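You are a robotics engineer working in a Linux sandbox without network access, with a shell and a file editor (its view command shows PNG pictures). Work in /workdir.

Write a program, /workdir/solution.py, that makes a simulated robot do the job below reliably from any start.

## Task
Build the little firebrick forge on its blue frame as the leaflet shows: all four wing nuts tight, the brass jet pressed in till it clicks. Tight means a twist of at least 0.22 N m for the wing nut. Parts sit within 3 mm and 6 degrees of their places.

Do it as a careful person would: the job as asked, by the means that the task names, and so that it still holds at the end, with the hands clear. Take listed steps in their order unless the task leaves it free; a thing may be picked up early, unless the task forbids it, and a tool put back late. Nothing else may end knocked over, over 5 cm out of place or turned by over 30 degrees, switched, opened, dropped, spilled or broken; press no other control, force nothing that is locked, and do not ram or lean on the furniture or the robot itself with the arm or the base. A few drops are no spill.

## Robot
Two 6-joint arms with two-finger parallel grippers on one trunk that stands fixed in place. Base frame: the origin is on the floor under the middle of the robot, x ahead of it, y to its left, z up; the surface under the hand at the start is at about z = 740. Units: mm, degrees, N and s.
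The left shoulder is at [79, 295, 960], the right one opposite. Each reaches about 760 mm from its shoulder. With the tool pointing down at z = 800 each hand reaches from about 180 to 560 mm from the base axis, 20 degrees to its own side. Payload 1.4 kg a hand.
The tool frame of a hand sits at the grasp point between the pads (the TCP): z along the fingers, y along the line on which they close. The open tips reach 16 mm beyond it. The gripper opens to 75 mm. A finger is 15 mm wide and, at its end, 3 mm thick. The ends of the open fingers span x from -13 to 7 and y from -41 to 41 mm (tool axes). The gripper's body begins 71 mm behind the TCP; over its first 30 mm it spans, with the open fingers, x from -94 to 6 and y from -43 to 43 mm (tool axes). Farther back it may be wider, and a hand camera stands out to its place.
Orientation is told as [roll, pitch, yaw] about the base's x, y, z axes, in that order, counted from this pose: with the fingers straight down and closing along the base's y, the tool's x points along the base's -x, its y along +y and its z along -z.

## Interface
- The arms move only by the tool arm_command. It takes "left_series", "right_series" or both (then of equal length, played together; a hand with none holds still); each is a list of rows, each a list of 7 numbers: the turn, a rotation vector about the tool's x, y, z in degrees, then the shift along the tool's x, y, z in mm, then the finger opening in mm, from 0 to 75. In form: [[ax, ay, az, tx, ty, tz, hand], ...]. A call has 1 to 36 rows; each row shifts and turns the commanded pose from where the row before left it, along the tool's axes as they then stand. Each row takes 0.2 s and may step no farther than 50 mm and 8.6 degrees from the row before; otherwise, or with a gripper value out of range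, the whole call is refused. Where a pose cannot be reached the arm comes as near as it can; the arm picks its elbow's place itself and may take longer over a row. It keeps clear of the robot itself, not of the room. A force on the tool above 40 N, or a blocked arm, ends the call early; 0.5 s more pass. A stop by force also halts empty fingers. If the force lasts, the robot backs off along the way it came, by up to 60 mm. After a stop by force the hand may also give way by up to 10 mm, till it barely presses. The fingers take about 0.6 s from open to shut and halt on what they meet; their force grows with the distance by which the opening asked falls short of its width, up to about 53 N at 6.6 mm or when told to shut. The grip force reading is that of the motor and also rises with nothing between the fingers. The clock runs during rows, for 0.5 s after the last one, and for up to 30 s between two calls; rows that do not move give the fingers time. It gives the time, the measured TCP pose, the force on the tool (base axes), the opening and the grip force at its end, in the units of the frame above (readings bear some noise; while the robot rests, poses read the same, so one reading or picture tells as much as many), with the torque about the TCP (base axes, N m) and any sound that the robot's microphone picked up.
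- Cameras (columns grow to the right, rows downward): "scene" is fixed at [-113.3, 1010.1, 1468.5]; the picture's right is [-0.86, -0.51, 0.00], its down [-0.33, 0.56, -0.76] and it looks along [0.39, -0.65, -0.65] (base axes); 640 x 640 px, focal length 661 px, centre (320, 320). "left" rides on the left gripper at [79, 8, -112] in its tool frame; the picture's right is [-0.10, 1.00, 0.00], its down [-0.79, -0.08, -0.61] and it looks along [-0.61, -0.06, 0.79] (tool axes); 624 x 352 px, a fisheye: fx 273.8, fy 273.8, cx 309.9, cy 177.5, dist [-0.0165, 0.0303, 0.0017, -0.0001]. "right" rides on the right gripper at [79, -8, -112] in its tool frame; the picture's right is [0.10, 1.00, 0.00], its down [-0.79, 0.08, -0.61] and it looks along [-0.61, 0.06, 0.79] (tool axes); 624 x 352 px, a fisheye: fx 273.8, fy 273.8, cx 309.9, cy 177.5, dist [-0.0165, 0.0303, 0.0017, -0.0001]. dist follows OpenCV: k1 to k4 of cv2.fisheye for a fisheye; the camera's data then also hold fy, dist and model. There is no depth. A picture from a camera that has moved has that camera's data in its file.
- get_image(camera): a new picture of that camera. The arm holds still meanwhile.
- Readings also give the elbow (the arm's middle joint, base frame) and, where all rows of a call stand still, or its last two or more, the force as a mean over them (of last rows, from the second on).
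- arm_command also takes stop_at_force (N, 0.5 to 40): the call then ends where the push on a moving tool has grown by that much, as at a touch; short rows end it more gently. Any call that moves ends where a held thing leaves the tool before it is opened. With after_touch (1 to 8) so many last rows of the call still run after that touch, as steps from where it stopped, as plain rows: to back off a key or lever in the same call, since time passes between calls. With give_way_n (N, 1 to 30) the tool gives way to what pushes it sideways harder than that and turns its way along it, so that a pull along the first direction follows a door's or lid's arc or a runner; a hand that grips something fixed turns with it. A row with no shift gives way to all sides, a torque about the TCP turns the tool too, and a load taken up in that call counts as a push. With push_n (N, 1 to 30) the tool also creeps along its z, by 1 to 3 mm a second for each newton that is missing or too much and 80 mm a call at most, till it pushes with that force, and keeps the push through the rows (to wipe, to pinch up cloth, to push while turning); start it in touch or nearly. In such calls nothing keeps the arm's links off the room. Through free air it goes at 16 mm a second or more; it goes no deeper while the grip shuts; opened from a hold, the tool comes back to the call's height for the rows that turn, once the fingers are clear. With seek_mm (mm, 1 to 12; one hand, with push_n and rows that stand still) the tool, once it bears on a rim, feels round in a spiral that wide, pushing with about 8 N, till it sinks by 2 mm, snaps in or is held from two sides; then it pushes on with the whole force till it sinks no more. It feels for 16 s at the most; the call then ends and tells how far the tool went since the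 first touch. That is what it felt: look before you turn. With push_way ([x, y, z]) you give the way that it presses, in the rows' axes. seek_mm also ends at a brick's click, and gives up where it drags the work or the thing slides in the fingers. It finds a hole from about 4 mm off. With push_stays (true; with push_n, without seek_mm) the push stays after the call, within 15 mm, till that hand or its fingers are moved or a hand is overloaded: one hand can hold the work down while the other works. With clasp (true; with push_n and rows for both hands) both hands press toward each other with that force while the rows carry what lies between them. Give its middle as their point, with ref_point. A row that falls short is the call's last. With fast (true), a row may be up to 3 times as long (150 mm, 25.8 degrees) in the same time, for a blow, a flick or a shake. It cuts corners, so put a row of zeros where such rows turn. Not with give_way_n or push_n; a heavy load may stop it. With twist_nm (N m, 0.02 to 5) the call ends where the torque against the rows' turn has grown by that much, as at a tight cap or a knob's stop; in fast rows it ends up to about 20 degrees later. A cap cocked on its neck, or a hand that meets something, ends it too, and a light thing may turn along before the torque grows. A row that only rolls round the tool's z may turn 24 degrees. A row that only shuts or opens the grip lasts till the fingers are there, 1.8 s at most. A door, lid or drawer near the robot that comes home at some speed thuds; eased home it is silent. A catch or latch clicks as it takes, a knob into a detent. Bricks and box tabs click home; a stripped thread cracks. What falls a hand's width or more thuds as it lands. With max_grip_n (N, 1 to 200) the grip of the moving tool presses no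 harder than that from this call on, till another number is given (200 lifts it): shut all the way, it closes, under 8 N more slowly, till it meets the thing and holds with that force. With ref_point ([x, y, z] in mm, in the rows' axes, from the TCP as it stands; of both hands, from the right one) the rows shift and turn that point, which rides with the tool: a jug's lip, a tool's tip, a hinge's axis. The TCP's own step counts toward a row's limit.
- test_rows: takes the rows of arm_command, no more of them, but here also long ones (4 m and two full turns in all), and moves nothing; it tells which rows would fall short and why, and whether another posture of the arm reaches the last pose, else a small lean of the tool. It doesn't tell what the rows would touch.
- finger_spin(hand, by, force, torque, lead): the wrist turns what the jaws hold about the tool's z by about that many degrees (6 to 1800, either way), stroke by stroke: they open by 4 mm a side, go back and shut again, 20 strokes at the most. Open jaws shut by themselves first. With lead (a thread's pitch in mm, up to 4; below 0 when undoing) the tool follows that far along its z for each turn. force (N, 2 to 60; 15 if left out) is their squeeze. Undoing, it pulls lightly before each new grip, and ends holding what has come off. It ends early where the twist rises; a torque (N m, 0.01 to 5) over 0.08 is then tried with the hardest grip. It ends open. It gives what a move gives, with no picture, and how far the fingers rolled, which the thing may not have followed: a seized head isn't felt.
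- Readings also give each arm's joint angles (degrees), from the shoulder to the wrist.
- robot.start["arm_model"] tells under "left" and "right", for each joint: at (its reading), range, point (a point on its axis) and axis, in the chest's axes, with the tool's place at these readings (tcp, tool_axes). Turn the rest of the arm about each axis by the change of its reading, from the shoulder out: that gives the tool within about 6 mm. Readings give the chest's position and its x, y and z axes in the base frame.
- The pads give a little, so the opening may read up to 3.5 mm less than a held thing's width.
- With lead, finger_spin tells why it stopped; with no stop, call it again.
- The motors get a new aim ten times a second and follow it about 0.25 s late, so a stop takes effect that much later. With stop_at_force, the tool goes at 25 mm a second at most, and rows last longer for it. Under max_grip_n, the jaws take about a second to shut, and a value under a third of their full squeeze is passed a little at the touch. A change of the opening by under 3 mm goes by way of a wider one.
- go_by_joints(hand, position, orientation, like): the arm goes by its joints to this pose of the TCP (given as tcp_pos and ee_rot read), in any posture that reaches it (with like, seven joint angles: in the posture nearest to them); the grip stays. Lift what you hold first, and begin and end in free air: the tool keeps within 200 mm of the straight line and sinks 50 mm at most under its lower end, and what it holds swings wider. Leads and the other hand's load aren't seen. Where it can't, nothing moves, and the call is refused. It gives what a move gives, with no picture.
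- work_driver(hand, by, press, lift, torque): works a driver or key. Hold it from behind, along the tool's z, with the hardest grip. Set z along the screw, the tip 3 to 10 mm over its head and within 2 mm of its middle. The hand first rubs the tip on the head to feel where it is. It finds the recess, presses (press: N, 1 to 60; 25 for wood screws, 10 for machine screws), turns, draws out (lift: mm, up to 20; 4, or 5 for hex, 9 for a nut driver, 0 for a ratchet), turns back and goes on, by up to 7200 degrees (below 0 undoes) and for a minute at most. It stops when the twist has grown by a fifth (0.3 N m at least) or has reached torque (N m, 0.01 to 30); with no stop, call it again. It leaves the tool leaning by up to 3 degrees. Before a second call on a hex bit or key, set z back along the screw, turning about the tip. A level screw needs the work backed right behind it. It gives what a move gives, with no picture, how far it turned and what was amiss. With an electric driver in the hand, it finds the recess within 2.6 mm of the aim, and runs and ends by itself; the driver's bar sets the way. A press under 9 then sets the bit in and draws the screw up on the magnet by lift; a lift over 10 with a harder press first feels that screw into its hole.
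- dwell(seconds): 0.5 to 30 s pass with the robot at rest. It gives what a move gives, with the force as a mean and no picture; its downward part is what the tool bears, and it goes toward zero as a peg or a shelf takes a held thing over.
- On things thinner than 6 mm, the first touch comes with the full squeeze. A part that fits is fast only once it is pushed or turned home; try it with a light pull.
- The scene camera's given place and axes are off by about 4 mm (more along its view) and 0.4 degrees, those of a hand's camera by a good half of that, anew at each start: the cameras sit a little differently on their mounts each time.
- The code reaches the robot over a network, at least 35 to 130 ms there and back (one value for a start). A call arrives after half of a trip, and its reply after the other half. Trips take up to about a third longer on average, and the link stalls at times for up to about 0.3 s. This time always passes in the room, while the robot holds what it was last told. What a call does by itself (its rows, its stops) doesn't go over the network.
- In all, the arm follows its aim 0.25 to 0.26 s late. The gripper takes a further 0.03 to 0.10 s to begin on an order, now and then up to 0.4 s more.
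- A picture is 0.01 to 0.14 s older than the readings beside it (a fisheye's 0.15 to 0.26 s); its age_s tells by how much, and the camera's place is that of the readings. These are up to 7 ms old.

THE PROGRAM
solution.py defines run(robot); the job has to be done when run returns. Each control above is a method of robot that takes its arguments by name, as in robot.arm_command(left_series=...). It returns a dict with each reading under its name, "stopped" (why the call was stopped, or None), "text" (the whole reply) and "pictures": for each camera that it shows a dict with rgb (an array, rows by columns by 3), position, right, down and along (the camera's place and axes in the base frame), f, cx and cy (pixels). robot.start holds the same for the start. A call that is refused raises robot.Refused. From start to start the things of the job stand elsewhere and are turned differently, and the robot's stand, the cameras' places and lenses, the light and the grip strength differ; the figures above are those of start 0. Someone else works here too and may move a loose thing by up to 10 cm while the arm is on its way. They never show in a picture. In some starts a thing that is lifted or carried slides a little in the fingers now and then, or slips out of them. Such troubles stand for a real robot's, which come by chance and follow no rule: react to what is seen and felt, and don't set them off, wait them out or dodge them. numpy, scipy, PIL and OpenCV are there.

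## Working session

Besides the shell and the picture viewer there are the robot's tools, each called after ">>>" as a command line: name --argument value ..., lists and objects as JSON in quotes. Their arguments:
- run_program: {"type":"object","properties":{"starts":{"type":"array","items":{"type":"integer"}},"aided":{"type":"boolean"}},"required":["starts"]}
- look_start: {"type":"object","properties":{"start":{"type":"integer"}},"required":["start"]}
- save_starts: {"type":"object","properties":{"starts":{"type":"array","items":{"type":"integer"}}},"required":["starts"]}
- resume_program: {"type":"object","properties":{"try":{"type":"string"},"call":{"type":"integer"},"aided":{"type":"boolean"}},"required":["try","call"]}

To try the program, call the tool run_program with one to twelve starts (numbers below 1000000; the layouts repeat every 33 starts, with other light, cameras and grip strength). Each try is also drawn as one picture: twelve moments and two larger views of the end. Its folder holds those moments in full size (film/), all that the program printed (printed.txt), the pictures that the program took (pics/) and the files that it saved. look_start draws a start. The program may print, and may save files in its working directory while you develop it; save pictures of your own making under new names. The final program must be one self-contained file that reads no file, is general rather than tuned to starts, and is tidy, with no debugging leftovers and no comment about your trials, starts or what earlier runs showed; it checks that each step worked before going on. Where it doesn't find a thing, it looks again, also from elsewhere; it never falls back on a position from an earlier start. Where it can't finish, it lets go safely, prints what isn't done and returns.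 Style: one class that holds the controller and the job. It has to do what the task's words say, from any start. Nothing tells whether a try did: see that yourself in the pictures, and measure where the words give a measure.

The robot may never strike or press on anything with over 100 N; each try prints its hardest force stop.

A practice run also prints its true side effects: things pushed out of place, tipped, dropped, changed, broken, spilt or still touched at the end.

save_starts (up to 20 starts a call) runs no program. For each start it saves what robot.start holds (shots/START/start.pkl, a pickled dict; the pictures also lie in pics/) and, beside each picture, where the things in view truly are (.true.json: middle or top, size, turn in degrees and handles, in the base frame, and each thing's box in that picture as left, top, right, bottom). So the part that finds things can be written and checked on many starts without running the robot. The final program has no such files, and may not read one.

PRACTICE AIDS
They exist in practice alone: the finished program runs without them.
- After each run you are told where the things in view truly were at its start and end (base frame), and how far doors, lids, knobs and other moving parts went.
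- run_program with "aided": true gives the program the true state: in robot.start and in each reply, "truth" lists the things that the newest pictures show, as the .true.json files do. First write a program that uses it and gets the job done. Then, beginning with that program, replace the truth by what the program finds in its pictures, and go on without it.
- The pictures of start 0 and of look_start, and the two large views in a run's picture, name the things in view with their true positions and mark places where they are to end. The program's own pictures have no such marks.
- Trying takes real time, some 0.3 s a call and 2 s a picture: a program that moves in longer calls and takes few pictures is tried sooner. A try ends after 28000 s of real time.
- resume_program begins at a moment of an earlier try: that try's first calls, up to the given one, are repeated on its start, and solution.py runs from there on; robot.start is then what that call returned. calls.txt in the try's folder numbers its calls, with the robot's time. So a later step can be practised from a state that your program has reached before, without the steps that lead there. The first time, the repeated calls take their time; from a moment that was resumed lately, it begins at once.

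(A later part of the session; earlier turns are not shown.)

```bash
cd /workdir && cat src/d_pictures.py src/e_filter.py
```

```text
# ---------------------------------------------------------------- pictures

LIGHT = ((np.arange(256) / 255) ** 1.5).astype(np.float32)
TONE_AXES = np.float32([[1 / 3, 1, 0], [1 / 3, -1, -1], [1 / 3, 0, 1]])
TONE_CELLS = 40
TONE_LOW, TONE_STEP = np.float32([-2, -.6, -.75]), np.float32([.085, .033, .037])


def colour_table():
    """For each colour and each cell of tones, the chance that the tone belongs to the colour."""
    tones = TONE_LOW + TONE_STEP * np.indices([TONE_CELLS] * 3).reshape(3, -1).T
    chances = []
    for weight, scatter, knots in COLOURS.values():
        best = 0
        for tone in beads(np.array(knots), .1)[:, :3]:
            wide = scatter * (1 + max(-tone[0], 0))
            off = (((tones - tone) / (.16, .025 * wide, .035 * wide)) ** 2).sum(1)
            best = np.maximum(best, weight * (1 + off / 8) ** -5.5 / wide)
        chances.append(best)
    rivals = np.full((len(COLOURS),) * 2, .1)
    rivals[0] = rivals[:, 0] = rivals[np.diag_indices(len(COLOURS))] = 1
    return np.float32(chances / (rivals @ chances + 1e-4))


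CHANCES = colour_table()


def colour_chance(view, colour, pixels):
    return CHANCES[colour, sample(view.tones, pixels, cv2.INTER_NEAREST)]


def make_lens(picture):
    angles = np.linspace(0, 1.6, 800)
    bent = angles * np.polyval([*picture['dist'][::-1], 1], angles ** 2)
    return Record(focal=np.array([picture['f'], picture['fy']]), angles=angles, bent=bent,
                  centre=np.array([picture['cx'], picture['cy']]),
                  size=np.array(picture['rgb'].shape[1::-1]))


def project(lens, points):
    off_axis = np.hypot(points[..., 0], points[..., 1]) + 1e-9
    bent = np.interp(np.arctan2(off_axis, points[..., 2]), lens.angles, lens.bent)
    return points[..., :2] * (bent / off_axis)[..., None] * lens.focal + lens.centre


def rays(lens, pixels):
    flat = (pixels - lens.centre) / lens.focal
    angle = np.interp(norm(flat), lens.bent, lens.angles)[..., None]
    return np.concatenate([unit(flat) * np.sin(angle), np.cos(angle)], -1)


def in_picture(lens, pixels):
    off = pixels - (lens.size - 1) / 2
    return (np.abs(off) < lens.size / 2 - 4).all(-1) & (norm(off) < lens.size[0] / 2 - 8)


def sample(image, pixels, method=cv2.INTER_LINEAR):
    return cv2.remap(image, pixels.astype(np.float32), None, method,
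                     borderMode=cv2.BORDER_REPLICATE)


def visible_edges(lens, form, M, others):
    """Points on those edges that show of a shape whose pose in the camera's axes is M."""
    edges = contours(form, inverse(M)[:3, 3])
    pixels = project(lens, apply(M, edges[:, :3]))
    along = project(lens, apply(M, edges[:, :3] + edges[:, 3:6])) - pixels
    length = norm(along) * in_picture(lens, pixels)
    keep = np.flatnonzero(np.diff(np.cumsum(length) // max(1.5, length.sum() / 450), prepend=0))
    keep = keep[~hidden(apply(M, edges[keep, :3]), [(form, M, -.1)] + others)]
    edges, pixels, along = edges[keep], pixels[keep], unit(along[keep])
    across = np.c_[-along[:, 1], along[:, 0]]
    beside = np.abs(across @ pixels.T - (across * pixels).sum(1)[:, None])
    ahead = np.abs(along @ pixels.T - (along * pixels).sum(1)[:, None])
    crowded = ((beside > .6) & (beside < 2.2) & (ahead < max(1., length.sum() / 800))
               & (np.abs(along @ along.T) > .9)).any(1)
    sides = 3000 * rays(lens, np.vstack([pixels + 1.2 * across, pixels - 1.2 * across]))
    covered = hidden(sides, [(form, M, 0.)]).reshape(2, -1).astype(int)
    points = apply(M, edges[:, :3])
    gain = np.stack([((project(lens, points + .01 * axis) - pixels) * across).sum(1) / .01
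                     for axis in M[:3, :3].T], 1)
    return Record(points=edges[:, :3], pixels=pixels, across=across,
                  inward=covered[0] - covered[1], crowded=crowded,
                  colours=edges[:, 6].astype(int), gain=np.c_[gain, np.cross(edges[:, :3], gain)])


def edge_candidates(view, edges, reach):
    """Steps in the picture across each edge point: how far off they lie and how well they suit."""
    steps = np.arange(-reach - 2., reach + 2.1, .5)
    pixels = edges.pixels[:, None] + steps[:, None] * edges.across[:, None]
    along = edges.across[:, None, ::-1] * (1, -1)
    light = cv2.LUT(view.rgb, LIGHT)
    profile = sum(sample(light, pixels + k * along, cv2.INTER_CUBIC) for k in (-1, 0, 1)) / 3
    slope = norm(profile[:, 2:] - profile[:, :-2])[:, 2:-2]
    before, here, after = slope[:, :-2], slope[:, 1:-1], slope[:, 2:]
    offsets = steps[4:-4] + .25 * (before - after) / np.minimum(before - 2 * here + after, -1e-9)
    contrast = 1.5 * here / (norm(profile[:, 4:-4]) + .03)
    worth = ((here > before) & (here >= after)) * np.clip((contrast - .04) / .16, 0, 1)
    own = colour_chance(view, edges.colours[:, None], pixels)
    ahead, behind = own[:, 8:], own[:, :-8]
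    inward = edges.inward[:, None]
    inside, outside = np.where(inward > 0, ahead, behind), np.where(inward > 0, behind, ahead)
    worth *= .2 + .8 * np.where(inward == 0, .5 * np.maximum(ahead, behind),
                                inside * (1 - .6 * outside))
    best = np.argsort(-worth, 1)[:, :min(2 + reach // 3, 6)]
    return np.take_along_axis(offsets, best, 1), np.take_along_axis(worth, best, 1)


def fit_edges(view, form, M, prior, others):
    """Fits a shape to the picture, starting from the pose M with the covariance prior.

    Gives the small motion found, the information that the picture holds about it, and the share
    of the edges that were met; or None if too little of the shape is in view.
    """
    step, stiffness = np.zeros(6), np.linalg.inv(prior)
    for attempt in range(4):
        edges = visible_edges(view.lens, form, M @ motion(step), others)
        if len(edges.pixels) < 12:
            return None
        gain = edges.gain
        trust = np.where(edges.crowded, .3, 1) / (1 + len(gain) / 30)
        spread = .5 if attempt else np.percentile(((gain @ prior) * gain).sum(1), 80) ** .5
        offsets, worth = edge_candidates(view, edges, int(min(3 * spread + 2, 30)))
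        starts = np.random.default_rng(0).normal(size=(int(min(5 * spread ** 2, 150)), 6))
        tries = step + np.vstack([np.zeros(6), starts @ np.linalg.cholesky(prior).T])
        for width in np.geomspace(np.clip(.6 * spread, .9, 4), .6, 8 if spread > 1 else 4):
            misses = offsets - ((tries - step) @ gain.T)[..., None]
            chance = worth * np.exp(-.5 * (misses / width) ** 2)
            total = chance.sum(2)
            weight = trust * total / (total + .08) / (.6 * width) ** 2
            wanted = (chance * offsets).sum(2) / (total + 1e-9) + gain @ step
            scores = (2 * np.log1p(total / .08) @ trust
                      - .5 * ((tries @ stiffness) * tries).sum(1))
            best = np.argsort(-scores)[:int(.65 * len(scores)) + 2]
            information = (gain.T * weight[best, None]) @ gain
            pull = (weight * wanted)[best] @ gain
            tries = np.linalg.solve(information + stiffness, pull[..., None])[..., 0]
        moved = np.abs(gain @ (tries[0] - step)).max()
        step = tries[0]
        if moved < 1.:
            break
    met = np.average((total / (total + .08))[best[0]],
                     weights=trust * np.where(edges.inward, 1, .3))
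    inside = edges.pixels + 1.5 * edges.inward[:, None] * edges.across
    filled = colour_chance(view, edges.colours[:, None], inside[:, None]).mean()
    return Record(filled=filled, step=step, information=information[0], pull=pull[0], met=met,
                  count=len(gain), good=met > .45 and step @ stiffness @ step < 40)


# ---------------------------------------------------------------- charts of the table

CELL = 3.


def grid(xs, ys):
    return np.dstack(np.meshgrid(np.arange(*xs, CELL), np.arange(*ys, CELL), TABLE_Z,
                                 indexing='ij'))


def uncovered(view, bodies):
    """A mask, of a quarter of the picture's size, of what these bodies leave in sight."""
    pixels = np.mgrid[:view.lens.size[0]:4, :view.lens.size[1]:4].T
    covered = hidden(3000 * rays(view.lens, pixels.reshape(-1, 2)), bodies)
    return np.float32(in_picture(view.lens, pixels) & ~covered.reshape(pixels.shape[:2]))


def chart(views, colour, points):
    """How well the colour shows at these points in all views, the near ones counting most."""
    total, weights = 0, .03
    for view in views:
        local = apply(inverse(view.camera), points)
        pixels = project(view.lens, local)
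        weight = sample(view.free, pixels / 4) * (400 / norm(local)) ** 3
        total = total + weight * (colour_chance(view, colour, pixels) - .3)
        weights = weights + weight
    return np.float32(total / weights + .3)


def match(views, form, stance, points):
    """For each point on the table, how well a shape in this stance fits there, and its turn."""
    hull = apply(stance, form.hull)
    span = CELL * (norm(hull[:, :2]).max() // CELL + 4)
    around = grid((-span, span + 1), (-span, span + 1)) * (1, 1, 0)
    heights = form.heights if lean(stance) < 1 else hull[:, 2].max() * np.array([.3, .7])
    charts = [chart(views, form.colours[0], points + z * EZ) for z in heights]
    period = form.period if lean(stance) < 1 else 360
    best, yaws = np.full(points.shape[:2], -1.), np.zeros(points.shape[:2])
    for yaw in np.arange(0, period or 1, min(900 / span, 20)):
        kernels = []
        for z in heights:
            gap = distance(form.solids, apply(inverse(turn('z', yaw) @ stance), around + z * EZ))
            kernels.append([np.clip(.5 - gap / CELL, 0, 1), np.abs(gap - 7) < 4])
        kernels = np.float32(kernels) / np.sum(kernels, (0, 2, 3), keepdims=True)
        score = sum(cv2.filter2D(c, -1, inside - .7 * ring) for c, (inside, ring)
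                    in zip(charts, kernels))
        yaws[score > best], best = yaw, np.maximum(best, score)
    return best, yaws


def end_of_wood(places, share):
    """Where the wood ends on the way along these places."""
    gone = np.convolve(share < .25, np.ones(4), 'valid') == 4
    return places[gone.argmax() if gone.any() else -1]


# ---------------------------------------------------------------- the robot and its job

# An arm's errors: joint offsets, joint give under load, shift and lean of its foot, shift and
# turn of its camera, and the joints' play at the moment.
OFFSET, GIVE, FOOT, MOUNT, PLAY = (slice(6 * k, 6 * k + 6) for k in range(5))
USUAL_ERRORS = np.r_[0, .5, 0, 0, 0, 0, 0, .04, .03, .48, .97, .9,
                     0, 0, 2, .1 * DEG, -.95 * DEG, 0, np.zeros(12)]
ERROR_SPREAD = np.r_[.45, .45, .55, 2.4, 1.3, 3, 0, .02, .04, .1, .15, .2,
                     3, 3, 3, .15 * DEG, .35 * DEG, 0, 1.6, 1.6, 2.5, [.25 * DEG] * 3,
                     .1, .05, .05, .06, .08, .08]
ERROR_CAUSES = np.diag(ERROR_SPREAD)
ERROR_CAUSES[[12, 13], [3, 4]] = ERROR_SPREAD[3:5] * (4.2, -1.5)
TRAIL = np.array([.55, 0, 0, .05, .22, .2])     # share of a joint's lag that its link adds


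def spread(across, up, tilt, yaw):
    """Covariance of a pose, from its spreads in mm and degrees."""
    return np.diag(np.square([across, across, up, tilt * DEG, tilt * DEG, yaw * DEG]))


PICTURE_NOISE = spread(.08, .08, .04, .04)
SHOVE = spread(3, .05, .03, 3)
SLIP = np.diag(np.square([4, .3, 4, 2 * DEG, 8 * DEG, 2 * DEG]))

# Where the left and the right hand look from: bearing, reach, tilt and roll.
SURVEY = [((0, 215, 0, 0), (0, 215, 0, 0)), ((-50, 250, 0, 0), (-4, 330, 4, -70)),
          ((-38, 410, 11, -20), (-4, 440, 15, -50)), ((-12, 440, 15, 50), (8, 440, 15, 45)),
          ((25, 410, 11, 20), (40, 410, 11, 20)), ((50, 260, 0, 0), (50, 250, 0, 0)),
          ((8, 330, 4, 80), (14, 330, 4, -85))]


class Setback(Exception):
    """A step did not work out."""


class ForgeBuilder:
    """Controls both arms, keeps track of all parts and builds the forge."""

    def __init__(self, robot):
        self.robot = robot
        self.things, self.views, self.built = [], [], []
        self.table = Record(front=300., right=-450., back=850., left=550.)
        self.covariance = np.kron(np.eye(2), ERROR_CAUSES @ ERROR_CAUSES.T)
        self.arms = []
        for k, hand in enumerate(HANDS):
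            points = robot.start['arm_model'][hand]['point']
            base = np.round(robot.start['chest position']) + (*points[0][:2], points[1][2])
            self.arms.append(Record(
                kind='arm', hand=hand, side=1 - 2 * k, base=base, errors=USUAL_ERRORS.copy(),
                slots=np.arange(30) + 30 * k, held=None, q=None, wood=None, burden=0.))
        for arm in self.arms:
            arm.aim = self.read_pose(robot.start, arm)
            arm.grip = min(robot.start[arm.hand + '_opening'], 75)
        self.take_readings(robot.start)

    # ------------------------------------------------------------ the filter

    @staticmethod
    def read_pose(reply, arm):
        roll, pitch, yaw = reply[arm.hand + '_ee_rot']
        return (shift(*reply[arm.hand + '_tcp_pos'])
                @ turn('z', yaw) @ turn('y', pitch) @ turn('x', roll) @ DOWN)

    def take_readings(self, reply):
        self.reply = reply
        for arm in self.arms:
            s = arm.side
            q = np.delete(reply[arm.hand + '_joint angles'], 2) * (-s, 1, 1, 1, s, s)
            q[4] -= 90 * s
            weights = np.repeat([.03 / .12, .03 / (.06 * DEG)], 3)
            J = jacobian(arm.base, q) * weights[:, None]
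            rest = step_between(forward(arm.base, q), self.read_pose(reply, arm)) * weights
            q += np.linalg.solve(J.T @ J + np.eye(6), J.T @ rest)
            if arm.q is not None:
                self.forget_play(arm, np.abs(q - arm.q))
            arm.q, arm.opening = q, reply[arm.hand + '_opening']
            arm.lag = backward(arm.base, arm.aim)[0] - q
            self.refresh(arm)

    def forget_play(self, arm, travel):
        """The farther a joint has moved, the less is known of its play."""
        kept, slots = np.exp(-travel / .3), arm.slots[PLAY]
        arm.errors[PLAY] *= kept
        self.covariance[slots] *= kept[:, None]
        self.covariance[:, slots] *= kept
        self.covariance[slots, slots] += (1 - kept ** 2) * ERROR_SPREAD[PLAY] ** 2

    @staticmethod
    def load_torques(arm, q):
        centre, weight = FINGERTIP, arm.burden
        if arm.held:
            form = SHAPES[arm.held.kind]
            centre, weight = apply(arm.held.pose, form.centre), form.weight + arm.burden
        return joint_torques(arm.base, q, apply(forward(arm.base, q), centre), -weight * EZ)

    @staticmethod
    def foot(arm):
        return shift(*arm.base) @ motion(arm.errors[FOOT]) @ shift(*-arm.base)

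    def refresh(self, arm):
        """Works out where the tool truly is, and how that depends on the arm's errors."""
        load = self.load_torques(arm, arm.q)
        strain = arm.lag + load / STIFFNESS
        touch = (np.clip(strain, -1.5 * FRICTION, 1.5 * FRICTION) - strain) * STIFFNESS
        torques = own_weight_torques(arm.base, arm.q) + load + touch
        q = (arm.q + arm.errors[OFFSET] + arm.errors[GIVE] * torques + arm.errors[PLAY]
             - TRAIL * np.clip(strain, -FRICTION, FRICTION))
        arm.tool = self.foot(arm) @ forward(arm.base, q)
        J = jacobian(arm.base, q)
        arm.gain = np.hstack([J, J * torques, adjoint(inverse(arm.tool) @ shift(*arm.base)),
                              np.zeros((6, 6)), J])

    def where(self, body):
        """The pose of a thing, or of an arm's tool, in the base frame."""
        if body.kind == 'arm':
            return body.tool
        return self.where(body.parent) @ body.pose if body.parent else body.pose

    def gain(self, body):
        """How a body moves, in its own axes, with each number of the filter."""
        G = np.zeros((6, len(self.covariance)))
        if body is None:
            return G
        G[:, body.slots] = body.gain if body.kind == 'arm' else np.eye(6)
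        if body.kind != 'arm':
            G += adjoint(inverse(body.pose)) @ self.gain(body.parent)
        return G

    def camera(self, arm):
        mount = CAMERA[arm.hand] @ motion(arm.errors[MOUNT])
        G = adjoint(inverse(mount)) @ self.gain(arm)
        G[:, arm.slots[MOUNT]] = np.eye(6)
        return arm.tool @ mount, G

    def learn(self, G, information, pull, noise=PICTURE_NOISE):
        """Takes in a measurement of the motion G x state, given in information form."""
        shared = self.covariance @ G.T
        damping = np.linalg.inv(np.eye(6) + information @ (G @ shared + noise))
        change = shared @ damping @ pull
        self.covariance -= shared @ damping @ information @ shared.T
        self.covariance = (self.covariance + self.covariance.T) / 2
        for arm in self.arms:
            arm.errors += change[arm.slots]
            arm.tool = arm.tool @ motion(arm.gain @ change[arm.slots])
        for thing in self.things:
            thing.pose = thing.pose @ motion(change[thing.slots])

    def add_thing(self, kind, pose, doubt):
        taken = [thing.slots[0] for thing in self.things]
        first = next(k for k in itertools.count(60, 6) if k not in taken)
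        thing = Record(kind=kind, slots=first + np.arange(6), fitted=False)
        self.covariance = np.pad(self.covariance, (0, max(first + 6 - len(self.covariance), 0)))
        self.things.append(thing)
        self.put(thing, pose, doubt)
        return thing

    def put(self, thing, pose, doubt, parent=None):
        """Forgets where a thing was and takes it to be at this pose on its parent."""
        thing.pose, thing.parent, thing.misses = pose, parent, 0
        self.covariance[thing.slots] = self.covariance[:, thing.slots] = 0
        self.unsettle(thing, doubt)

    def unsettle(self, thing, doubt):
        """Adds doubt about a thing: in the tool's axes if it is held, else in the base's."""
        level = shift(*SHAPES[thing.kind].centre)
        level[:3, :3] = self.where(thing)[:3, :3].T
        A = adjoint(inverse(thing.pose) @ shift(z=10) if thing.parent in self.arms else level)
        self.covariance[np.ix_(thing.slots, thing.slots)] += A @ doubt @ A.T

    def attach(self, thing, parent):
        """From now on the thing moves with the parent: an arm, another thing or None."""
        pose = inverse(self.where(parent)) @ self.where(thing) if parent else self.where(thing)
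        G = self.gain(thing) - adjoint(inverse(pose)) @ self.gain(parent)
        self.covariance[thing.slots] = G @ self.covariance
        self.covariance[:, thing.slots] = self.covariance @ G.T
        thing.pose, thing.parent = pose, parent

    # ------------------------------------------------------------ seeing

    def other(self, arm):
        return self.arms[arm is self.arms[0]]

    @staticmethod
    def hand_bodies(tool, opening):
        return [(PALM, tool)] + [(FINGERS[s], tool @ shift(y=s * opening / 2)) for s in FINGERS]

    def arm_bodies(self, arm):
        """The shapes that an arm is made of, each with its pose."""
        return (self.hand_bodies(arm.tool, arm.opening) + [(CAMERA_ARM, arm.tool)]
                + list(zip(ARM_LINKS, link_poses(arm.base, arm.q)[1:4])))

    def make_view(self, arm, picture):
        """A picture together with the robot's state and the colours as against the table's."""
        camera = self.camera(arm)[0]
        view = Record(arm=arm, rgb=np.ascontiguousarray(picture['rgb']), lens=make_lens(picture),
                      reply=self.reply, aims=[a.aim for a in self.arms])
        self.place_view(view)
        pixels = np.mgrid[:view.lens.size[0]:8, :view.lens.size[1]:8].reshape(2, -1).T
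        pixels = pixels[in_picture(view.lens, pixels)]
        ways = rays(view.lens, pixels)
        spots = ways * ((TABLE_Z - camera[2, 3]) / np.minimum(ways @ camera[2, :3], -.01))[:, None]
        bare = (self.table_margin(apply(camera, spots)) > 0) & ~hidden(spots, self.blockers(view))
        logs = np.log(view.rgb + np.float32(6))
        tones = cv2.blur(logs, (3, 3))[pixels[bare, 1], pixels[bare, 0]]
        if len(tones) > 40 or arm.wood is None:
            warmth = tones[:, 0] - tones[:, 2]
            wood = np.median(tones[warmth >= np.percentile(warmth, 60)], 0)
            for _ in range(3):
                likeness = np.exp(-.5 * norm((tones - wood) @ TONE_AXES / (.25, .04, .06)) ** 2)
                wood = np.average(tones, 0, likeness + 1e-9)
            arm.wood = wood if arm.wood is None else (arm.wood + wood) / 2
        cells = ((logs - np.float32(arm.wood)) @ TONE_AXES - TONE_LOW) / TONE_STEP
        view.tones = (np.rint(cells).clip(0, TONE_CELLS - 1)
                      @ np.float32([TONE_CELLS ** 2, TONE_CELLS, 1])).astype(np.uint16)
        return view

    def place_view(self, view):
        arm = view.arm
        view.camera = self.camera(arm)[0]
        view.robot = ([(*body, 1.) for body in self.hand_bodies(arm.tool, arm.opening)]
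                      + [(*body, 5.) for body in self.arm_bodies(self.other(arm))])

    def table_margin(self, points):
        """How far the points lie inside the table's edges."""
        x, y, table = points[..., 0], points[..., 1], self.table
        return np.min([x - table.front, table.back - x, y - table.right, table.left - y], 0)

    def blockers(self, view, but=None):
        """All that can hide something in this view, in the camera's axes."""
        bodies = view.robot + [(SHAPES[t.kind], self.where(t), -.8)
                               for t in self.things if t is not but]
        back = inverse(view.camera)
        return [(form, back @ T, grow) for form, T, grow in bodies]

    def sight_fingers(self, view):
        """Learns from the own fingers how the camera sits on the hand."""
        arm = view.arm
        for side, form in FINGERS.items():
            camera, G = self.camera(arm)
            finger_pose = shift(y=side * arm.opening / 2)
            M = inverse(camera) @ arm.tool @ finger_pose
            G = adjoint(inverse(finger_pose)) @ self.gain(arm) - adjoint(inverse(M)) @ G
            fit = fit_edges(view, form, M, G @ self.covariance @ G.T + 9 * PICTURE_NOISE, [])
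            if fit and fit.met > .5:
                self.learn(G, fit.information, fit.pull, 9 * PICTURE_NOISE)

    def sight(self, view, thing, doubt=None, enough=.45):
        """Fits a thing in a view and learns from it. Gives the fit, or None if out of sight."""
        self.place_view(view)
        form, M = SHAPES[thing.kind], inverse(view.camera) @ self.where(thing)
        middle = apply(M, form.centre)
        if norm(middle) > 18 * form.radius or middle[2] < -form.radius:
            return None
        G = self.gain(thing) - adjoint(inverse(M)) @ self.camera(view.arm)[1]
        before = self.covariance.copy()
        if doubt is not None:
            self.unsettle(thing, doubt)
        fit = fit_edges(view, form, M, G @ self.covariance @ G.T + PICTURE_NOISE,
                        self.blockers(view, thing))
        if fit:
            fit.good &= fit.met > enough
        if fit and fit.good:
            self.learn(G, fit.information, fit.pull)
        else:
            self.covariance = before
        return fit
```

```bash
cd /workdir && cat src/f_find.py src/g_move.py src/h_plan.py
```

```text
    # ------------------------------------------------------------ finding

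    def of_kind(self, *kinds):
        return [thing for thing in self.things if thing.kind in kinds]

    def remember(self):
        return (self.covariance.copy(), [arm.errors.copy() for arm in self.arms],
                {thing: thing.pose for thing in self.things})

    def recall(self, memory):
        covariance, errors, poses = memory
        self.covariance, self.things = covariance.copy(), list(poses)
        for thing in poses:
            thing.pose = poses[thing]
        for arm, kept in zip(self.arms, errors):
            arm.errors = kept.copy()
            self.refresh(arm)

    def revisit(self, views):
        """Goes through earlier views, with the arms in the filter as they stood for each."""
        now = Record(reply=self.reply, aims=[arm.aim for arm in self.arms])
        for view in [*views, now]:
            for arm, aim in zip(self.arms, view.aims):
                arm.aim = aim
            self.take_readings(view.reply)
            if view is not now:
                yield view
                self.place_view(view)

    def sight_all(self, view, moved=None, doubt=None):
        """Fits everything in the view, the largest first, and last a thing that may have moved."""
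        def smallness(thing):
            return norm(self.where(thing)[:3, 3] - view.camera[:3, 3]) / SHAPES[thing.kind].radius

        log = []
        for thing in sorted(self.things, key=lambda thing: (thing is moved, smallness(thing))):
            held = thing.parent in self.arms
            if held and thing.parent is not view.arm:
                continue
            fit = self.sight(view, thing, doubt if thing is moved else SLIP / 50 if held else None)
            if fit and not fit.good and fit.count > 40:
                fit = self.sight(view, thing, SLIP if held else SHOVE, .6)
                log.append('~')
            thing.fit = fit
            if fit and (fit.good or fit.count > 25):
                thing.misses = 0 if fit.good or fit.filled > .6 else thing.misses + 1
                if thing is moved or held or not fit.good or thing.kind == 'frame':
                    log.append('%s%s %d %.2f %.2f' % (thing.kind, '' if fit.good else '!', fit.count, fit.met, fit.filled))
        self.trace('  see', *log)
        return bool(moved and moved.fit and moved.fit.good)

    def put_as_seen(self, view, thing, pose):
        """Takes a thing to be about where it shows in the view, wherever that truly is."""
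        self.put(thing, pose, spread(60, .05, .03, 250 / SHAPES[thing.kind].radius + 2))
        camera, G = self.camera(view.arm)
        M = inverse(camera) @ pose
        ray = unit(inverse(M)[:3, 3])
        self.learn(self.gain(thing) - adjoint(inverse(M)) @ G,
                   np.pad(np.eye(3) - np.outer(ray, ray), (0, 3))
                   / (2 + SHAPES[thing.kind].radius / 40) ** 2, np.zeros(6))

    def confirm(self, thing, poses, views, belief=0.):
        """Tries the thing at each of the poses and keeps the one that the views bear out best."""
        before, best, enough = self.remember(), None, .5
        middle = apply(poses[0], SHAPES[thing.kind].centre)
        views = sorted((view for view in views if in_picture(
            view.lens, project(view.lens, apply(inverse(view.camera), middle)))),
            key=lambda view: norm(view.camera[:3, 3] - middle))[:7]
        for pose in poses:
            fits = []
            for view in self.revisit(views):
                if not fits:
                    self.put_as_seen(view, thing, pose)
                fits.append(self.sight(view, thing))
            met = ((sum(fit.met * fit.count for fit in fits if fit and fit.good) + 30 * belief)
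                   / (sum(fit.count for fit in fits if fit) + 30))
            self.trace('confirm', thing.kind, pose[:2, 3], '%.2f' % met)
            if met > enough:
                best, enough = self.remember(), met
            self.recall(before)
        self.recall(best or before)
        return enough if best else 0

    def mask(self, views, but=None):
        for view in views:
            view.free = uncovered(view, [(form, T, grow + 3)
                                         for form, T, grow in self.blockers(view, but)])

    def candidates(self, kind, views, points, stance):
        """Poses at which a thing of this kind seems to be, the likeliest first."""
        form = SHAPES[kind]
        score, yaws = match(views, form, stance, points)
        score[self.table_margin(points) < 8] = 0

        def rule_out(form, pose, margin):
            level = points + (apply(pose, form.middles[0])[2] - TABLE_Z) * EZ
            score[distance(form.solids[:1], apply(inverse(pose), level)) < margin] = 0

        for thing in self.things:
            rule_out(SHAPES[thing.kind], self.where(thing), 5)
        while score.max() > .22:
            k = np.unravel_index(score.argmax(), score.shape)
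            pose = shift(*points[k]) @ turn('z', yaws[k]) @ stance
            self.trace('candidate', kind, pose[:2, 3], yaws[k], '%.2f' % score.max())
            yield pose, score.max()
            rule_out(form, pose, 18)

    def whole_table(self):
        return grid((self.table.front - 30, self.table.back),
                    (self.table.right, self.table.left + 30))

    def find_frame(self):
        """Finds the frame with each arm in turn, which takes the worst errors out of both."""
        frame = self.frame = self.add_thing('frame', np.eye(4), 0 * PICTURE_NOISE)
        points, blue = grid((150, 850), (-400, 500)), list(COLOURS).index('blue')
        for arm in self.arms:
            views = sorted((view for view in self.views if view.arm is arm),
                           key=lambda view: -(CHANCES[blue, view.tones] > .97).sum())
            self.mask(views, frame)
            before, tries = self.remember(), []
            for count, wrist in itertools.product((1, 3), (0, 1.2, -1.2, 2.2, -2.2)):
                self.recall(before)
                arm.errors += wrist * ERROR_CAUSES[:, 3]
                placed = list(self.revisit(views[:5]))
                score, yaws = match(placed[:count], SHAPES['frame'], np.eye(4), points)
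                k = np.unravel_index(score.argmax(), score.shape)
                poses = shift(*points[k]) @ turn('z', yaws[k] + np.arange(0, 360, 90))
                tries.append((self.confirm(frame, poses, placed), self.remember()))
                if tries[-1][0] > .74:
                    break
            met, best = max(tries, key=lambda found: found[0])
            if not met:
                self.things.remove(frame)
                return False
            self.recall(best)
        for view in self.revisit(self.views):
            self.sight(view, frame)
        return True

    def find_table(self):
        """Finds the table's front edge, and its right end, where a wall stands."""
        points = grid((100, 650), (-850, 400))[::-1, ::-1]
        self.mask(self.views)
        wood = chart(self.views, 0, points)
        xs, ys = points[:, 0, 0], points[0, :, 1]
        front = end_of_wood(xs[xs < 450], np.percentile(wood[xs < 450][:, ys > -450], 75, 1))
        right = end_of_wood(ys[ys < -300], np.percentile(wood[xs > front][:, ys < -300], 75, 0))
        self.table = Record(front=front, back=front + TABLE_DEPTH,
                            right=right, left=right + TABLE_LENGTH)

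    def find_leaflet(self):
        """Finds the sloping board by its rim, which is pale on its inner side only."""
        form, pale = SHAPES['leaflet'], list(COLOURS).index('pale')
        rim = form.edges[::16, :3]
        inward = 12 * unit(np.cross(form.edges[::16, 3:6], 1.7 * EX - EZ))
        x, y, yaw = np.mgrid[480:self.table.back - 150:12, -100:650:12, -10:11:5].reshape(3, -1)
        poses = shift(x, y, TABLE_Z) @ turn('z', yaw)
        score = (chart(self.views, pale, apply(poses, rim + inward))
                 - .7 * chart(self.views, pale, apply(poses, rim - inward))).mean(1)
        leaflet = self.add_thing('leaflet', poses[score.argmax()], spread(15, .05, .03, 4))
        self.confirm(leaflet, poses[np.argsort(-score)[:3]], self.views)

    def is_bored(self, pose, views):
        spots = apply(pose, grid((-9, 10), (-9, 10)) * (1, 1, 0) + 32 * EZ)
        shades = []
        for view in views:
            local = apply(inverse(view.camera), np.vstack(
                [spots + along * pose[:3, 0] for along in (0, -35, 35)]))
            pixels = project(view.lens, local)
            hole, *beside = sample(view.rgb, pixels).reshape(3, -1).mean(1)
            if sample(view.free, pixels / 4).min() > .5:
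                shades.append(hole / np.mean(beside))
        return bool(shades and np.median(shades) < .85)

    def find(self, kind, views, points):
        """Looks in the views for the things of a kind whose places are not known."""
        kinds = ('flat', 'bored') if kind in ('flat', 'bored') else (kind,)
        missing = sum(COUNTS[k] for k in kinds) - len(self.of_kind(*kinds))
        if not missing:
            return
        self.mask(views)
        form = SHAPES[kind]
        stance = shift(*-form.centre[:2], 14 * (kind == 'pipe'))
        for pose, score in itertools.islice(self.candidates(kind, views, points, stance),
                                            missing + 4):
            name = kinds[len(kinds) > 1 and self.is_bored(pose, views)]
            if len(self.of_kind(name)) == COUNTS[name]:
                continue
            thing = self.add_thing(name, pose, 0 * PICTURE_NOISE)
            if not self.confirm(thing, [pose], views, 1.25 * score):
                self.things.remove(thing)
            if len(self.of_kind(*kinds)) == sum(COUNTS[k] for k in kinds):
                break

    def trace(self, *words):
        pass

    def checkpoint(self, name):
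        pass

    # ------------------------------------------------------------ planning ways

    def posture(self, arm, tools):
        """The joint readings at which the tool truly has these poses, and their spare range."""
        q, spare = backward(arm.base, inverse(self.foot(arm)) @ tools)
        moved = q - arm.errors[OFFSET]
        straight = np.where(spare < np.minimum(q - JOINT_LOW, JOINT_HIGH - q).min(-1), spare, 90)
        return moved, np.minimum(np.minimum(moved - JOINT_LOW, JOINT_HIGH - moved).min(-1), straight)

    def tool_at(self, arm, q):
        return self.foot(arm) @ forward(arm.base, q + arm.errors[OFFSET])

    def obstacles(self, arm, but=(), partner=True):
        table = self.table
        room = [(TRUNK, np.eye(4)), (SLAB, shift(z=TABLE_Z)),
                (SLAB, shift(y=table.right + 8) @ turn('x', -90)),
                (SLAB, shift(table.back) @ turn('y', -90))]
        return (room + partner * self.arm_bodies(self.other(arm))
                + [(SHAPES[t.kind], self.where(t)) for t in self.things
                   if t is not arm.held and t not in but])

    def clearance(self, arm, tools, opening, obstacles, load=None, far=15.):
        """For each tool pose, how far the arm and its load (shape, pose in hand) keep off."""
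        links = link_poses(arm.base, backward(arm.base, tools)[0])[1:4]
        palm, *fingers = self.hand_bodies(tools, opening)
        bodies = ([(*finger, 0) for finger in fingers] + [(*palm, 3), (CAMERA_ARM, tools, 2)]
                  + [(*link, 5) for link in zip(ARM_LINKS[1:], links[1:])])
        if load:
            bodies.append((load[0], tools @ load[1], 0))
        least = np.full(len(tools), far)
        for form, poses, extra in bodies:
            middles = apply(poses, form.centre[None])[:, 0]
            for other, pose in obstacles:
                near = (least > -8) & (norm(middles - apply(pose, other.centre))
                                       < form.radius + other.radius + far)
                if near.any():
                    least[near] = np.minimum(
                        least[near], gaps(form, poses[near], other, pose, far + extra) - extra)
        return least

    def route(self, arm, goal, partner=True):
        """Postures that lead to the goal pose with nothing in the way, or None."""
        obstacles = self.obstacles(arm, partner=partner)
        load = arm.held and (SHAPES[arm.held.kind], arm.held.pose)

        def room(q):
            return self.clearance(arm, self.tool_at(arm, q), arm.opening, obstacles, load, 20.)

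        ends = np.array([arm.tool, goal])
        nodes = self.posture(arm, ends)[0]
        tight = room(nodes)
        raised = [shift(z=up) @ T for T in ends for up in (40, 100, 170)]
        drawn_in = [tool_pose(arm.base, q[0], reach, z, tilt, q[5]) for q in nodes
                    for reach, z, tilt in ((420, 930, 10), (270, 990, 0), (430, 1040, 25),
                                           (330, 1110, 30))]
        q, spare = self.posture(arm, np.array(raised + drawn_in))
        nodes = np.vstack([nodes, q[(spare > 0) & (room(q) > min(tight.min(), 10))]])
        costs = np.abs((nodes[:, None] - nodes) * (1.3, 1.5, 1.2, .5, 1, 1)).max(2) + 12
        checked = set()
        while True:
            way = cheapest_way(costs)
            if way is None:
                return None
            for i, j in set(zip(way, way[1:])) - checked:
                q = np.linspace(nodes[i], nodes[j], int(costs[i, j] / 4))
                off = np.abs(q[:, None] - nodes[:2]).max(2)
                if (room(q) < np.minimum((tight - 2 + off / 2).min(1), 16)).any():
                    costs[i, j] = costs[j, i] = np.inf
                    break
                checked.add((i, j))
            else:
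                return nodes[way]

    # ------------------------------------------------------------ moving

    def order(self, arm, q):
        """The joint angles to command for a posture, allowing for the weight that bends the arm."""
        load = self.load_torques(arm, q)
        return (q - load / STIFFNESS
                - arm.errors[GIVE] * (own_weight_torques(arm.base, q) + load))

    def play(self, orders, **options):
        """Sends rows of joint angles for one arm or both. Tells whether they ran to their end."""
        count = max(len(rows) for rows in orders.values())
        for part in np.array_split(np.arange(count), -(-count // 36)):
            series = {}
            for arm, rows in orders.items():
                poses = [arm.aim, *forward(arm.base, np.take(rows, part, 0, mode='clip'))]
                steps = [step_between(A, B) for A, B in zip(poses, poses[1:])]
                series[arm.hand + '_series'] = [
                    np.r_[step[3:] / DEG, step[:3], arm.grip].round(5).tolist() for step in steps]
                arm.aim = poses[-1]
            reply = self.robot.arm_command(**series, **options)
            if reply['stopped'] or 'push_n' in options:
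                self.trace('stop', reply['stopped'])
                for arm in orders:
                    arm.aim = self.read_pose(reply, arm)
            self.take_readings(reply)
            if reply['stopped']:
                return False
        return True

    def rows(self, arm, path, pace, least=2, start=None):
        """Rows that lead from the present command, or from start, through these postures."""
        orders = np.array([self.order(arm, q) for q in path])
        if start is None:
            start = backward(arm.base, arm.aim)[0]
        return eased(orders + np.linspace(start - orders[0], 0, len(path)), pace, least)

    def rows_along(self, arm, way, pace):
        rows = [None]
        for a, b in zip(way, way[1:]):
            rows += list(self.rows(arm, np.linspace(a, b, 16), pace, start=rows[-1]))
        return rows[1:]

    def travel(self, goals):
        """Takes one arm or both through free air to their goal poses."""
        ways = {arm: self.route(arm, goal, len(goals) == 1) for arm, goal in goals.items()}
        if any(way is None for way in ways.values()):
            raise Setback('no free way')
        if not self.play({arm: self.rows_along(arm, way, 45) for arm, way in ways.items()}):
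            raise Setback('the arm was stopped on its way')
        for arm in goals:
            strain = arm.lag + self.load_torques(arm, arm.q) / STIFFNESS
            arm.aim = forward(arm.base, arm.q + arm.lag - .2 * strain)

    def reach(self, arm, goal):
        """Takes a hand to the goal, with the other one out of the way."""
        idle = self.other(arm)
        home = tool_pose(idle.base, 12 + 24 * idle.side, 225, 990)
        if norm(idle.tool[:3, 3] - home[:3, 3]) > 30:
            self.travel({idle: home})
        self.travel({arm: goal})

    def straight_rows(self, arm, goal, pace=14., least=2):
        """Rows for a straight move, each joint led by as much as its friction holds it back."""
        path = self.posture(arm, np.array([arm.tool, *line(arm.tool, goal)]))[0]
        orders = np.array([self.order(arm, q) for q in path])
        return eased(orders, pace, least) + .8 * np.clip(path[-1] - path[0], -FRICTION, FRICTION)

    def glide(self, arm, goal, pace=14.):
        return self.play({arm: self.straight_rows(arm, goal, pace)})

    def settle(self, arm, goal, within, point=FINGERTIP, height=1.3, twist=1.5):
        """Corrects the command till a point of the tool is where it is at the goal pose.

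        The last bit is left to the wrist, whose joints move in the smallest jerks.
        """
        for count in range(9):
            miss = apply(goal, point) - apply(arm.tool, point)
            spin = (arm.tool[:3, :3] @ step_between(arm.tool, goal)[3:])[2] / DEG
            loose = 1 + count / 8
            if max(norm(miss[:2]) / within, abs(miss[2]) / height, abs(spin) / twist) < loose:
                break
            if abs(miss[2]) > height * loose or norm(miss[:2]) > 3:
                change = .8 * np.diff(self.posture(arm, np.array([arm.tool, goal]))[0], axis=0)[0]
            else:
                level = shift(*apply(arm.tool, point))
                J = adjoint(inverse(level) @ arm.tool) @ jacobian(arm.base, arm.q)
                J = J[[0, 1, 5], 3:] * [[1 / within], [1 / within], [1 / DEG / twist]]
                change = np.r_[0, 0, 0, 1.1 * np.linalg.solve(
                    J.T @ J + .2 * np.eye(3), J.T @ np.r_[miss[:2] / within, spin / twist])]
            self.play({arm: [arm.q + arm.lag + change.clip(-2, 2)]})
        self.trace('  settle', count, miss, spin)

    def grip(self, arm, opening, **options):
        arm.grip = float(np.clip(opening, 0, 75))
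        self.play({arm: [arm.q + arm.lag]}, **options)

    def look(self, arm):
        """Takes a picture with a hand's camera."""
        picture = self.robot.get_image(camera=arm.hand)['pictures'][arm.hand]
        self.views = self.views[-23:] + [self.make_view(arm, picture)]
        return self.views[-1]

    def observe(self, arm, moved=None, doubt=SHOVE):
        return self.sight_all(self.look(arm), moved, doubt)

    def survey(self):
        """Looks over the table with both hands and finds everything on it."""
        for pair in SURVEY:
            self.travel({arm: tool_pose(arm.base, bearing, reach, 990, tilt, roll)
                         for arm, (bearing, reach, tilt, roll) in zip(self.arms, pair)})
            for arm in self.arms:
                self.sight_fingers(self.look(arm))
        if not self.find_frame():
            raise Setback('the frame is not to be seen')
        self.find_table()
        self.find_leaflet()
        for kind in SHAPES:
            self.find(kind, self.views, self.whole_table())
            if kind == 'bar':
                for view in self.revisit(self.views):
                    self.sight_all(view)

    # ------------------------------------------------------------ choosing holds

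    def merits(self, arm, tools, rise, opening, obstacles, least=1.5, leeway=1.):
        """How good each tool pose is to come down to from that far above; -inf if it won't do."""
        ups = np.array([0, min(14, rise / 2), rise / 2, rise])
        stack = shift(z=ups)[:, None] @ tools
        q, spare = self.posture(arm, stack)
        spare, room = spare.min(0), np.full(len(tools), 9.)
        for poses in stack:
            live = (spare > leeway) & (room > least)
            if live.any():
                room[live] = np.minimum(room[live], self.clearance(arm, poses[live], opening,
                                                                   obstacles, far=9.))
        merit = (room + .3 * np.minimum(spare, 12)
                 - (q[0, :, 4] / 35) ** 2 - (q[0, :, 5] / 110) ** 2)
        return np.where((spare > leeway) & (room > least), merit, -np.inf)

    def options(self, arm, kind, pose, rise, slack, but=(), wanted=True, more=()):
        """For each hold of a part at this pose, the merit and the tool pose of the best heading."""
        hold = HOLDS[kind]
        tools = (pose @ hold.headings)[:, None] @ hold.poses
        wanted = np.broadcast_to(wanted, tools.shape[:2])
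        merit = np.full(tools.shape[:2], -np.inf)
        merit[wanted] = self.merits(arm, tools[wanted], rise, hold.width + slack,
                                    [*self.obstacles(arm, but, partner=False), *more])
        return merit.max(0), tools[merit.argmax(0), np.arange(len(hold.poses))]

    def pickups(self, arm, thing, wanted=True, more=()):
        return self.options(arm, thing.kind, self.where(thing), HOLDS[thing.kind].rise, 14,
                            [thing], wanted, more)

    def askew(self, arm, thing):
        """Like pickups, for a far brick that the closing fingers have to turn their way."""
        hold, form, pose = HOLDS[thing.kind], SHAPES[thing.kind], self.where(thing)
        tips = apply(hold.poses, FINGERTIP[None])[:, 0]
        obstacles = self.obstacles(arm, [thing], partner=False)
        angles = np.tile([10, 20, 28, 35, 42, -10, -20, -28, -35, -42], 2)[:, None]
        turned = (pose @ turn('z', np.repeat([0, 180], 10)[:, None]) @ shift(*tips.T)
                  @ turn('z', angles) @ shift(*-tips.T))
        tools = turned @ hold.poses
        merit = self.merits(arm, tools.reshape(-1, 4, 4), hold.rise, 75, obstacles + [(form, pose)])
        live = np.flatnonzero(merit > -np.inf)
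        for other in obstacles[2:]:
            merit[live[gaps(form, turned.reshape(-1, 4, 4)[live], *other, 3.) < 2]] -= 50
        merit = merit.reshape(len(angles), -1) - np.abs(angles) / 5
        return merit.max(0), tools[merit.argmax(0), np.arange(len(tips))]

    def free_spots(self, thing, arms, reserved):
        """Free poses on the table for a thing, those that suit these arms best first."""
        form = SHAPES[thing.kind]
        x, y, yaw = np.mgrid[self.table.front + 30:640:25, -520:600:25,
                             0:form.period or 1:30].reshape(3, -1)
        poses = shift(x, y, TABLE_Z) @ turn('z', yaw)
        cost = norm(poses[:, :2, 3] - self.where(thing)[:2, 3]) / 250
        for arm in arms:
            out = poses[:, :2, 3] - arm.base[:2]
            radial = np.abs((unit(out) * poses[:, :2, 0]).sum(1))
            cost += ((norm(out) - 350) / 90) ** 2 - radial * bool(form.period)
        cost[self.table_margin(apply(poses, form.hull[:8])).min(1) < 15] = np.inf
        cost[y < self.table.right + 100] = np.inf
        others = [(SHAPES[t.kind], self.where(t)) for t in self.things if t is not thing]
        for other, pose in others + reserved:
            live = np.flatnonzero(cost < 12)
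            room = gaps(form, poses[live], other, pose, 70.)
            cost[live] += np.where(room < 20, np.inf, (70 - room) / 70 * other.high[2] / 80)
        while cost.min() < 12:
            best = cost.argmin()
            yield poses[best]
            cost[np.hypot(x - x[best], y - y[best]) + np.abs(yaw - yaw[best]) < 45] = np.inf

    def choose_site(self):
        """Where to build so that both hands reach: the pose, and the things that are in the way."""
        start = self.where(self.frame)
        yaw = heading(start) - np.clip(wrap(heading(start), 90), -26, 26)
        farthest = 400 + 25 * np.sin(yaw * DEG) ** 2
        x, y = np.mgrid[max(self.table.front + 100, 350):farthest + 21:10, -40:81:10].reshape(2, -1)
        sites = shift(x, y, TABLE_Z) @ turn('z', yaw)
        cost = (norm(sites[:, :2, 3] - start[:2, 3]) / 300 + (y / 60) ** 4
                + (np.maximum(x - farthest + 20, 0) / 35) ** 2)
        sweeps = np.array([[start @ motion(step_between(start, site) * part)
                            for part in np.linspace(.15, 1, 7)] for site in sites])
        blocked = {}
        for thing in self.things:
            if thing is not self.frame:
                room = gaps(FORGE, sweeps.reshape(-1, 4, 4), SHAPES[thing.kind],
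                            self.where(thing), 40.).reshape(len(sites), -1)
                blocked[thing] = room.min(1) < 9
                fixed = thing.kind in ('rest', 'pipe', 'leaflet')
                cost += blocked[thing] * (100 if fixed else 1) + fixed * (40 - room[:, -1]) / 20
        best = cost.argmin()
        return sweeps[best], [thing for thing in blocked if blocked[thing][best]]

    def stud_holds(self, site):
        """For each hand a tool pose, in the frame's axes, on one of two opposite studs."""
        hold, start, found = HOLDS['stud'], self.where(self.frame), {}
        for arm, stud in itertools.product(self.arms, STUDS):
            tools = ((shift(*stud) @ hold.headings)[:, None] @ hold.poses).reshape(-1, 4, 4)
            merit = np.tile(hold.merits, len(hold.headings))
            for pose in (start, site):
                obstacles = self.obstacles(arm, [self.frame], False) + [(SHAPES['frame'], pose)]
                merit = merit + self.merits(arm, pose @ tools, hold.rise, 36, obstacles)
            found[arm, stud] = merit.max(), tools[merit.argmax()]
        pairs = [{arm: found[arm, (arm.side * x, arm.side * y)] for arm in self.arms}
                 for x, y in STUDS if apply(site, np.array([x, y, 0]))[1] > site[1, 3]]
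        best = max(pairs, key=lambda pair: sum(merit for merit, _ in pair.values()))
        if min(merit for merit, _ in best.values()) == -np.inf:
            raise Setback('the frame is out of reach')
        return {arm: tool for arm, (_, tool) in best.items()}
```

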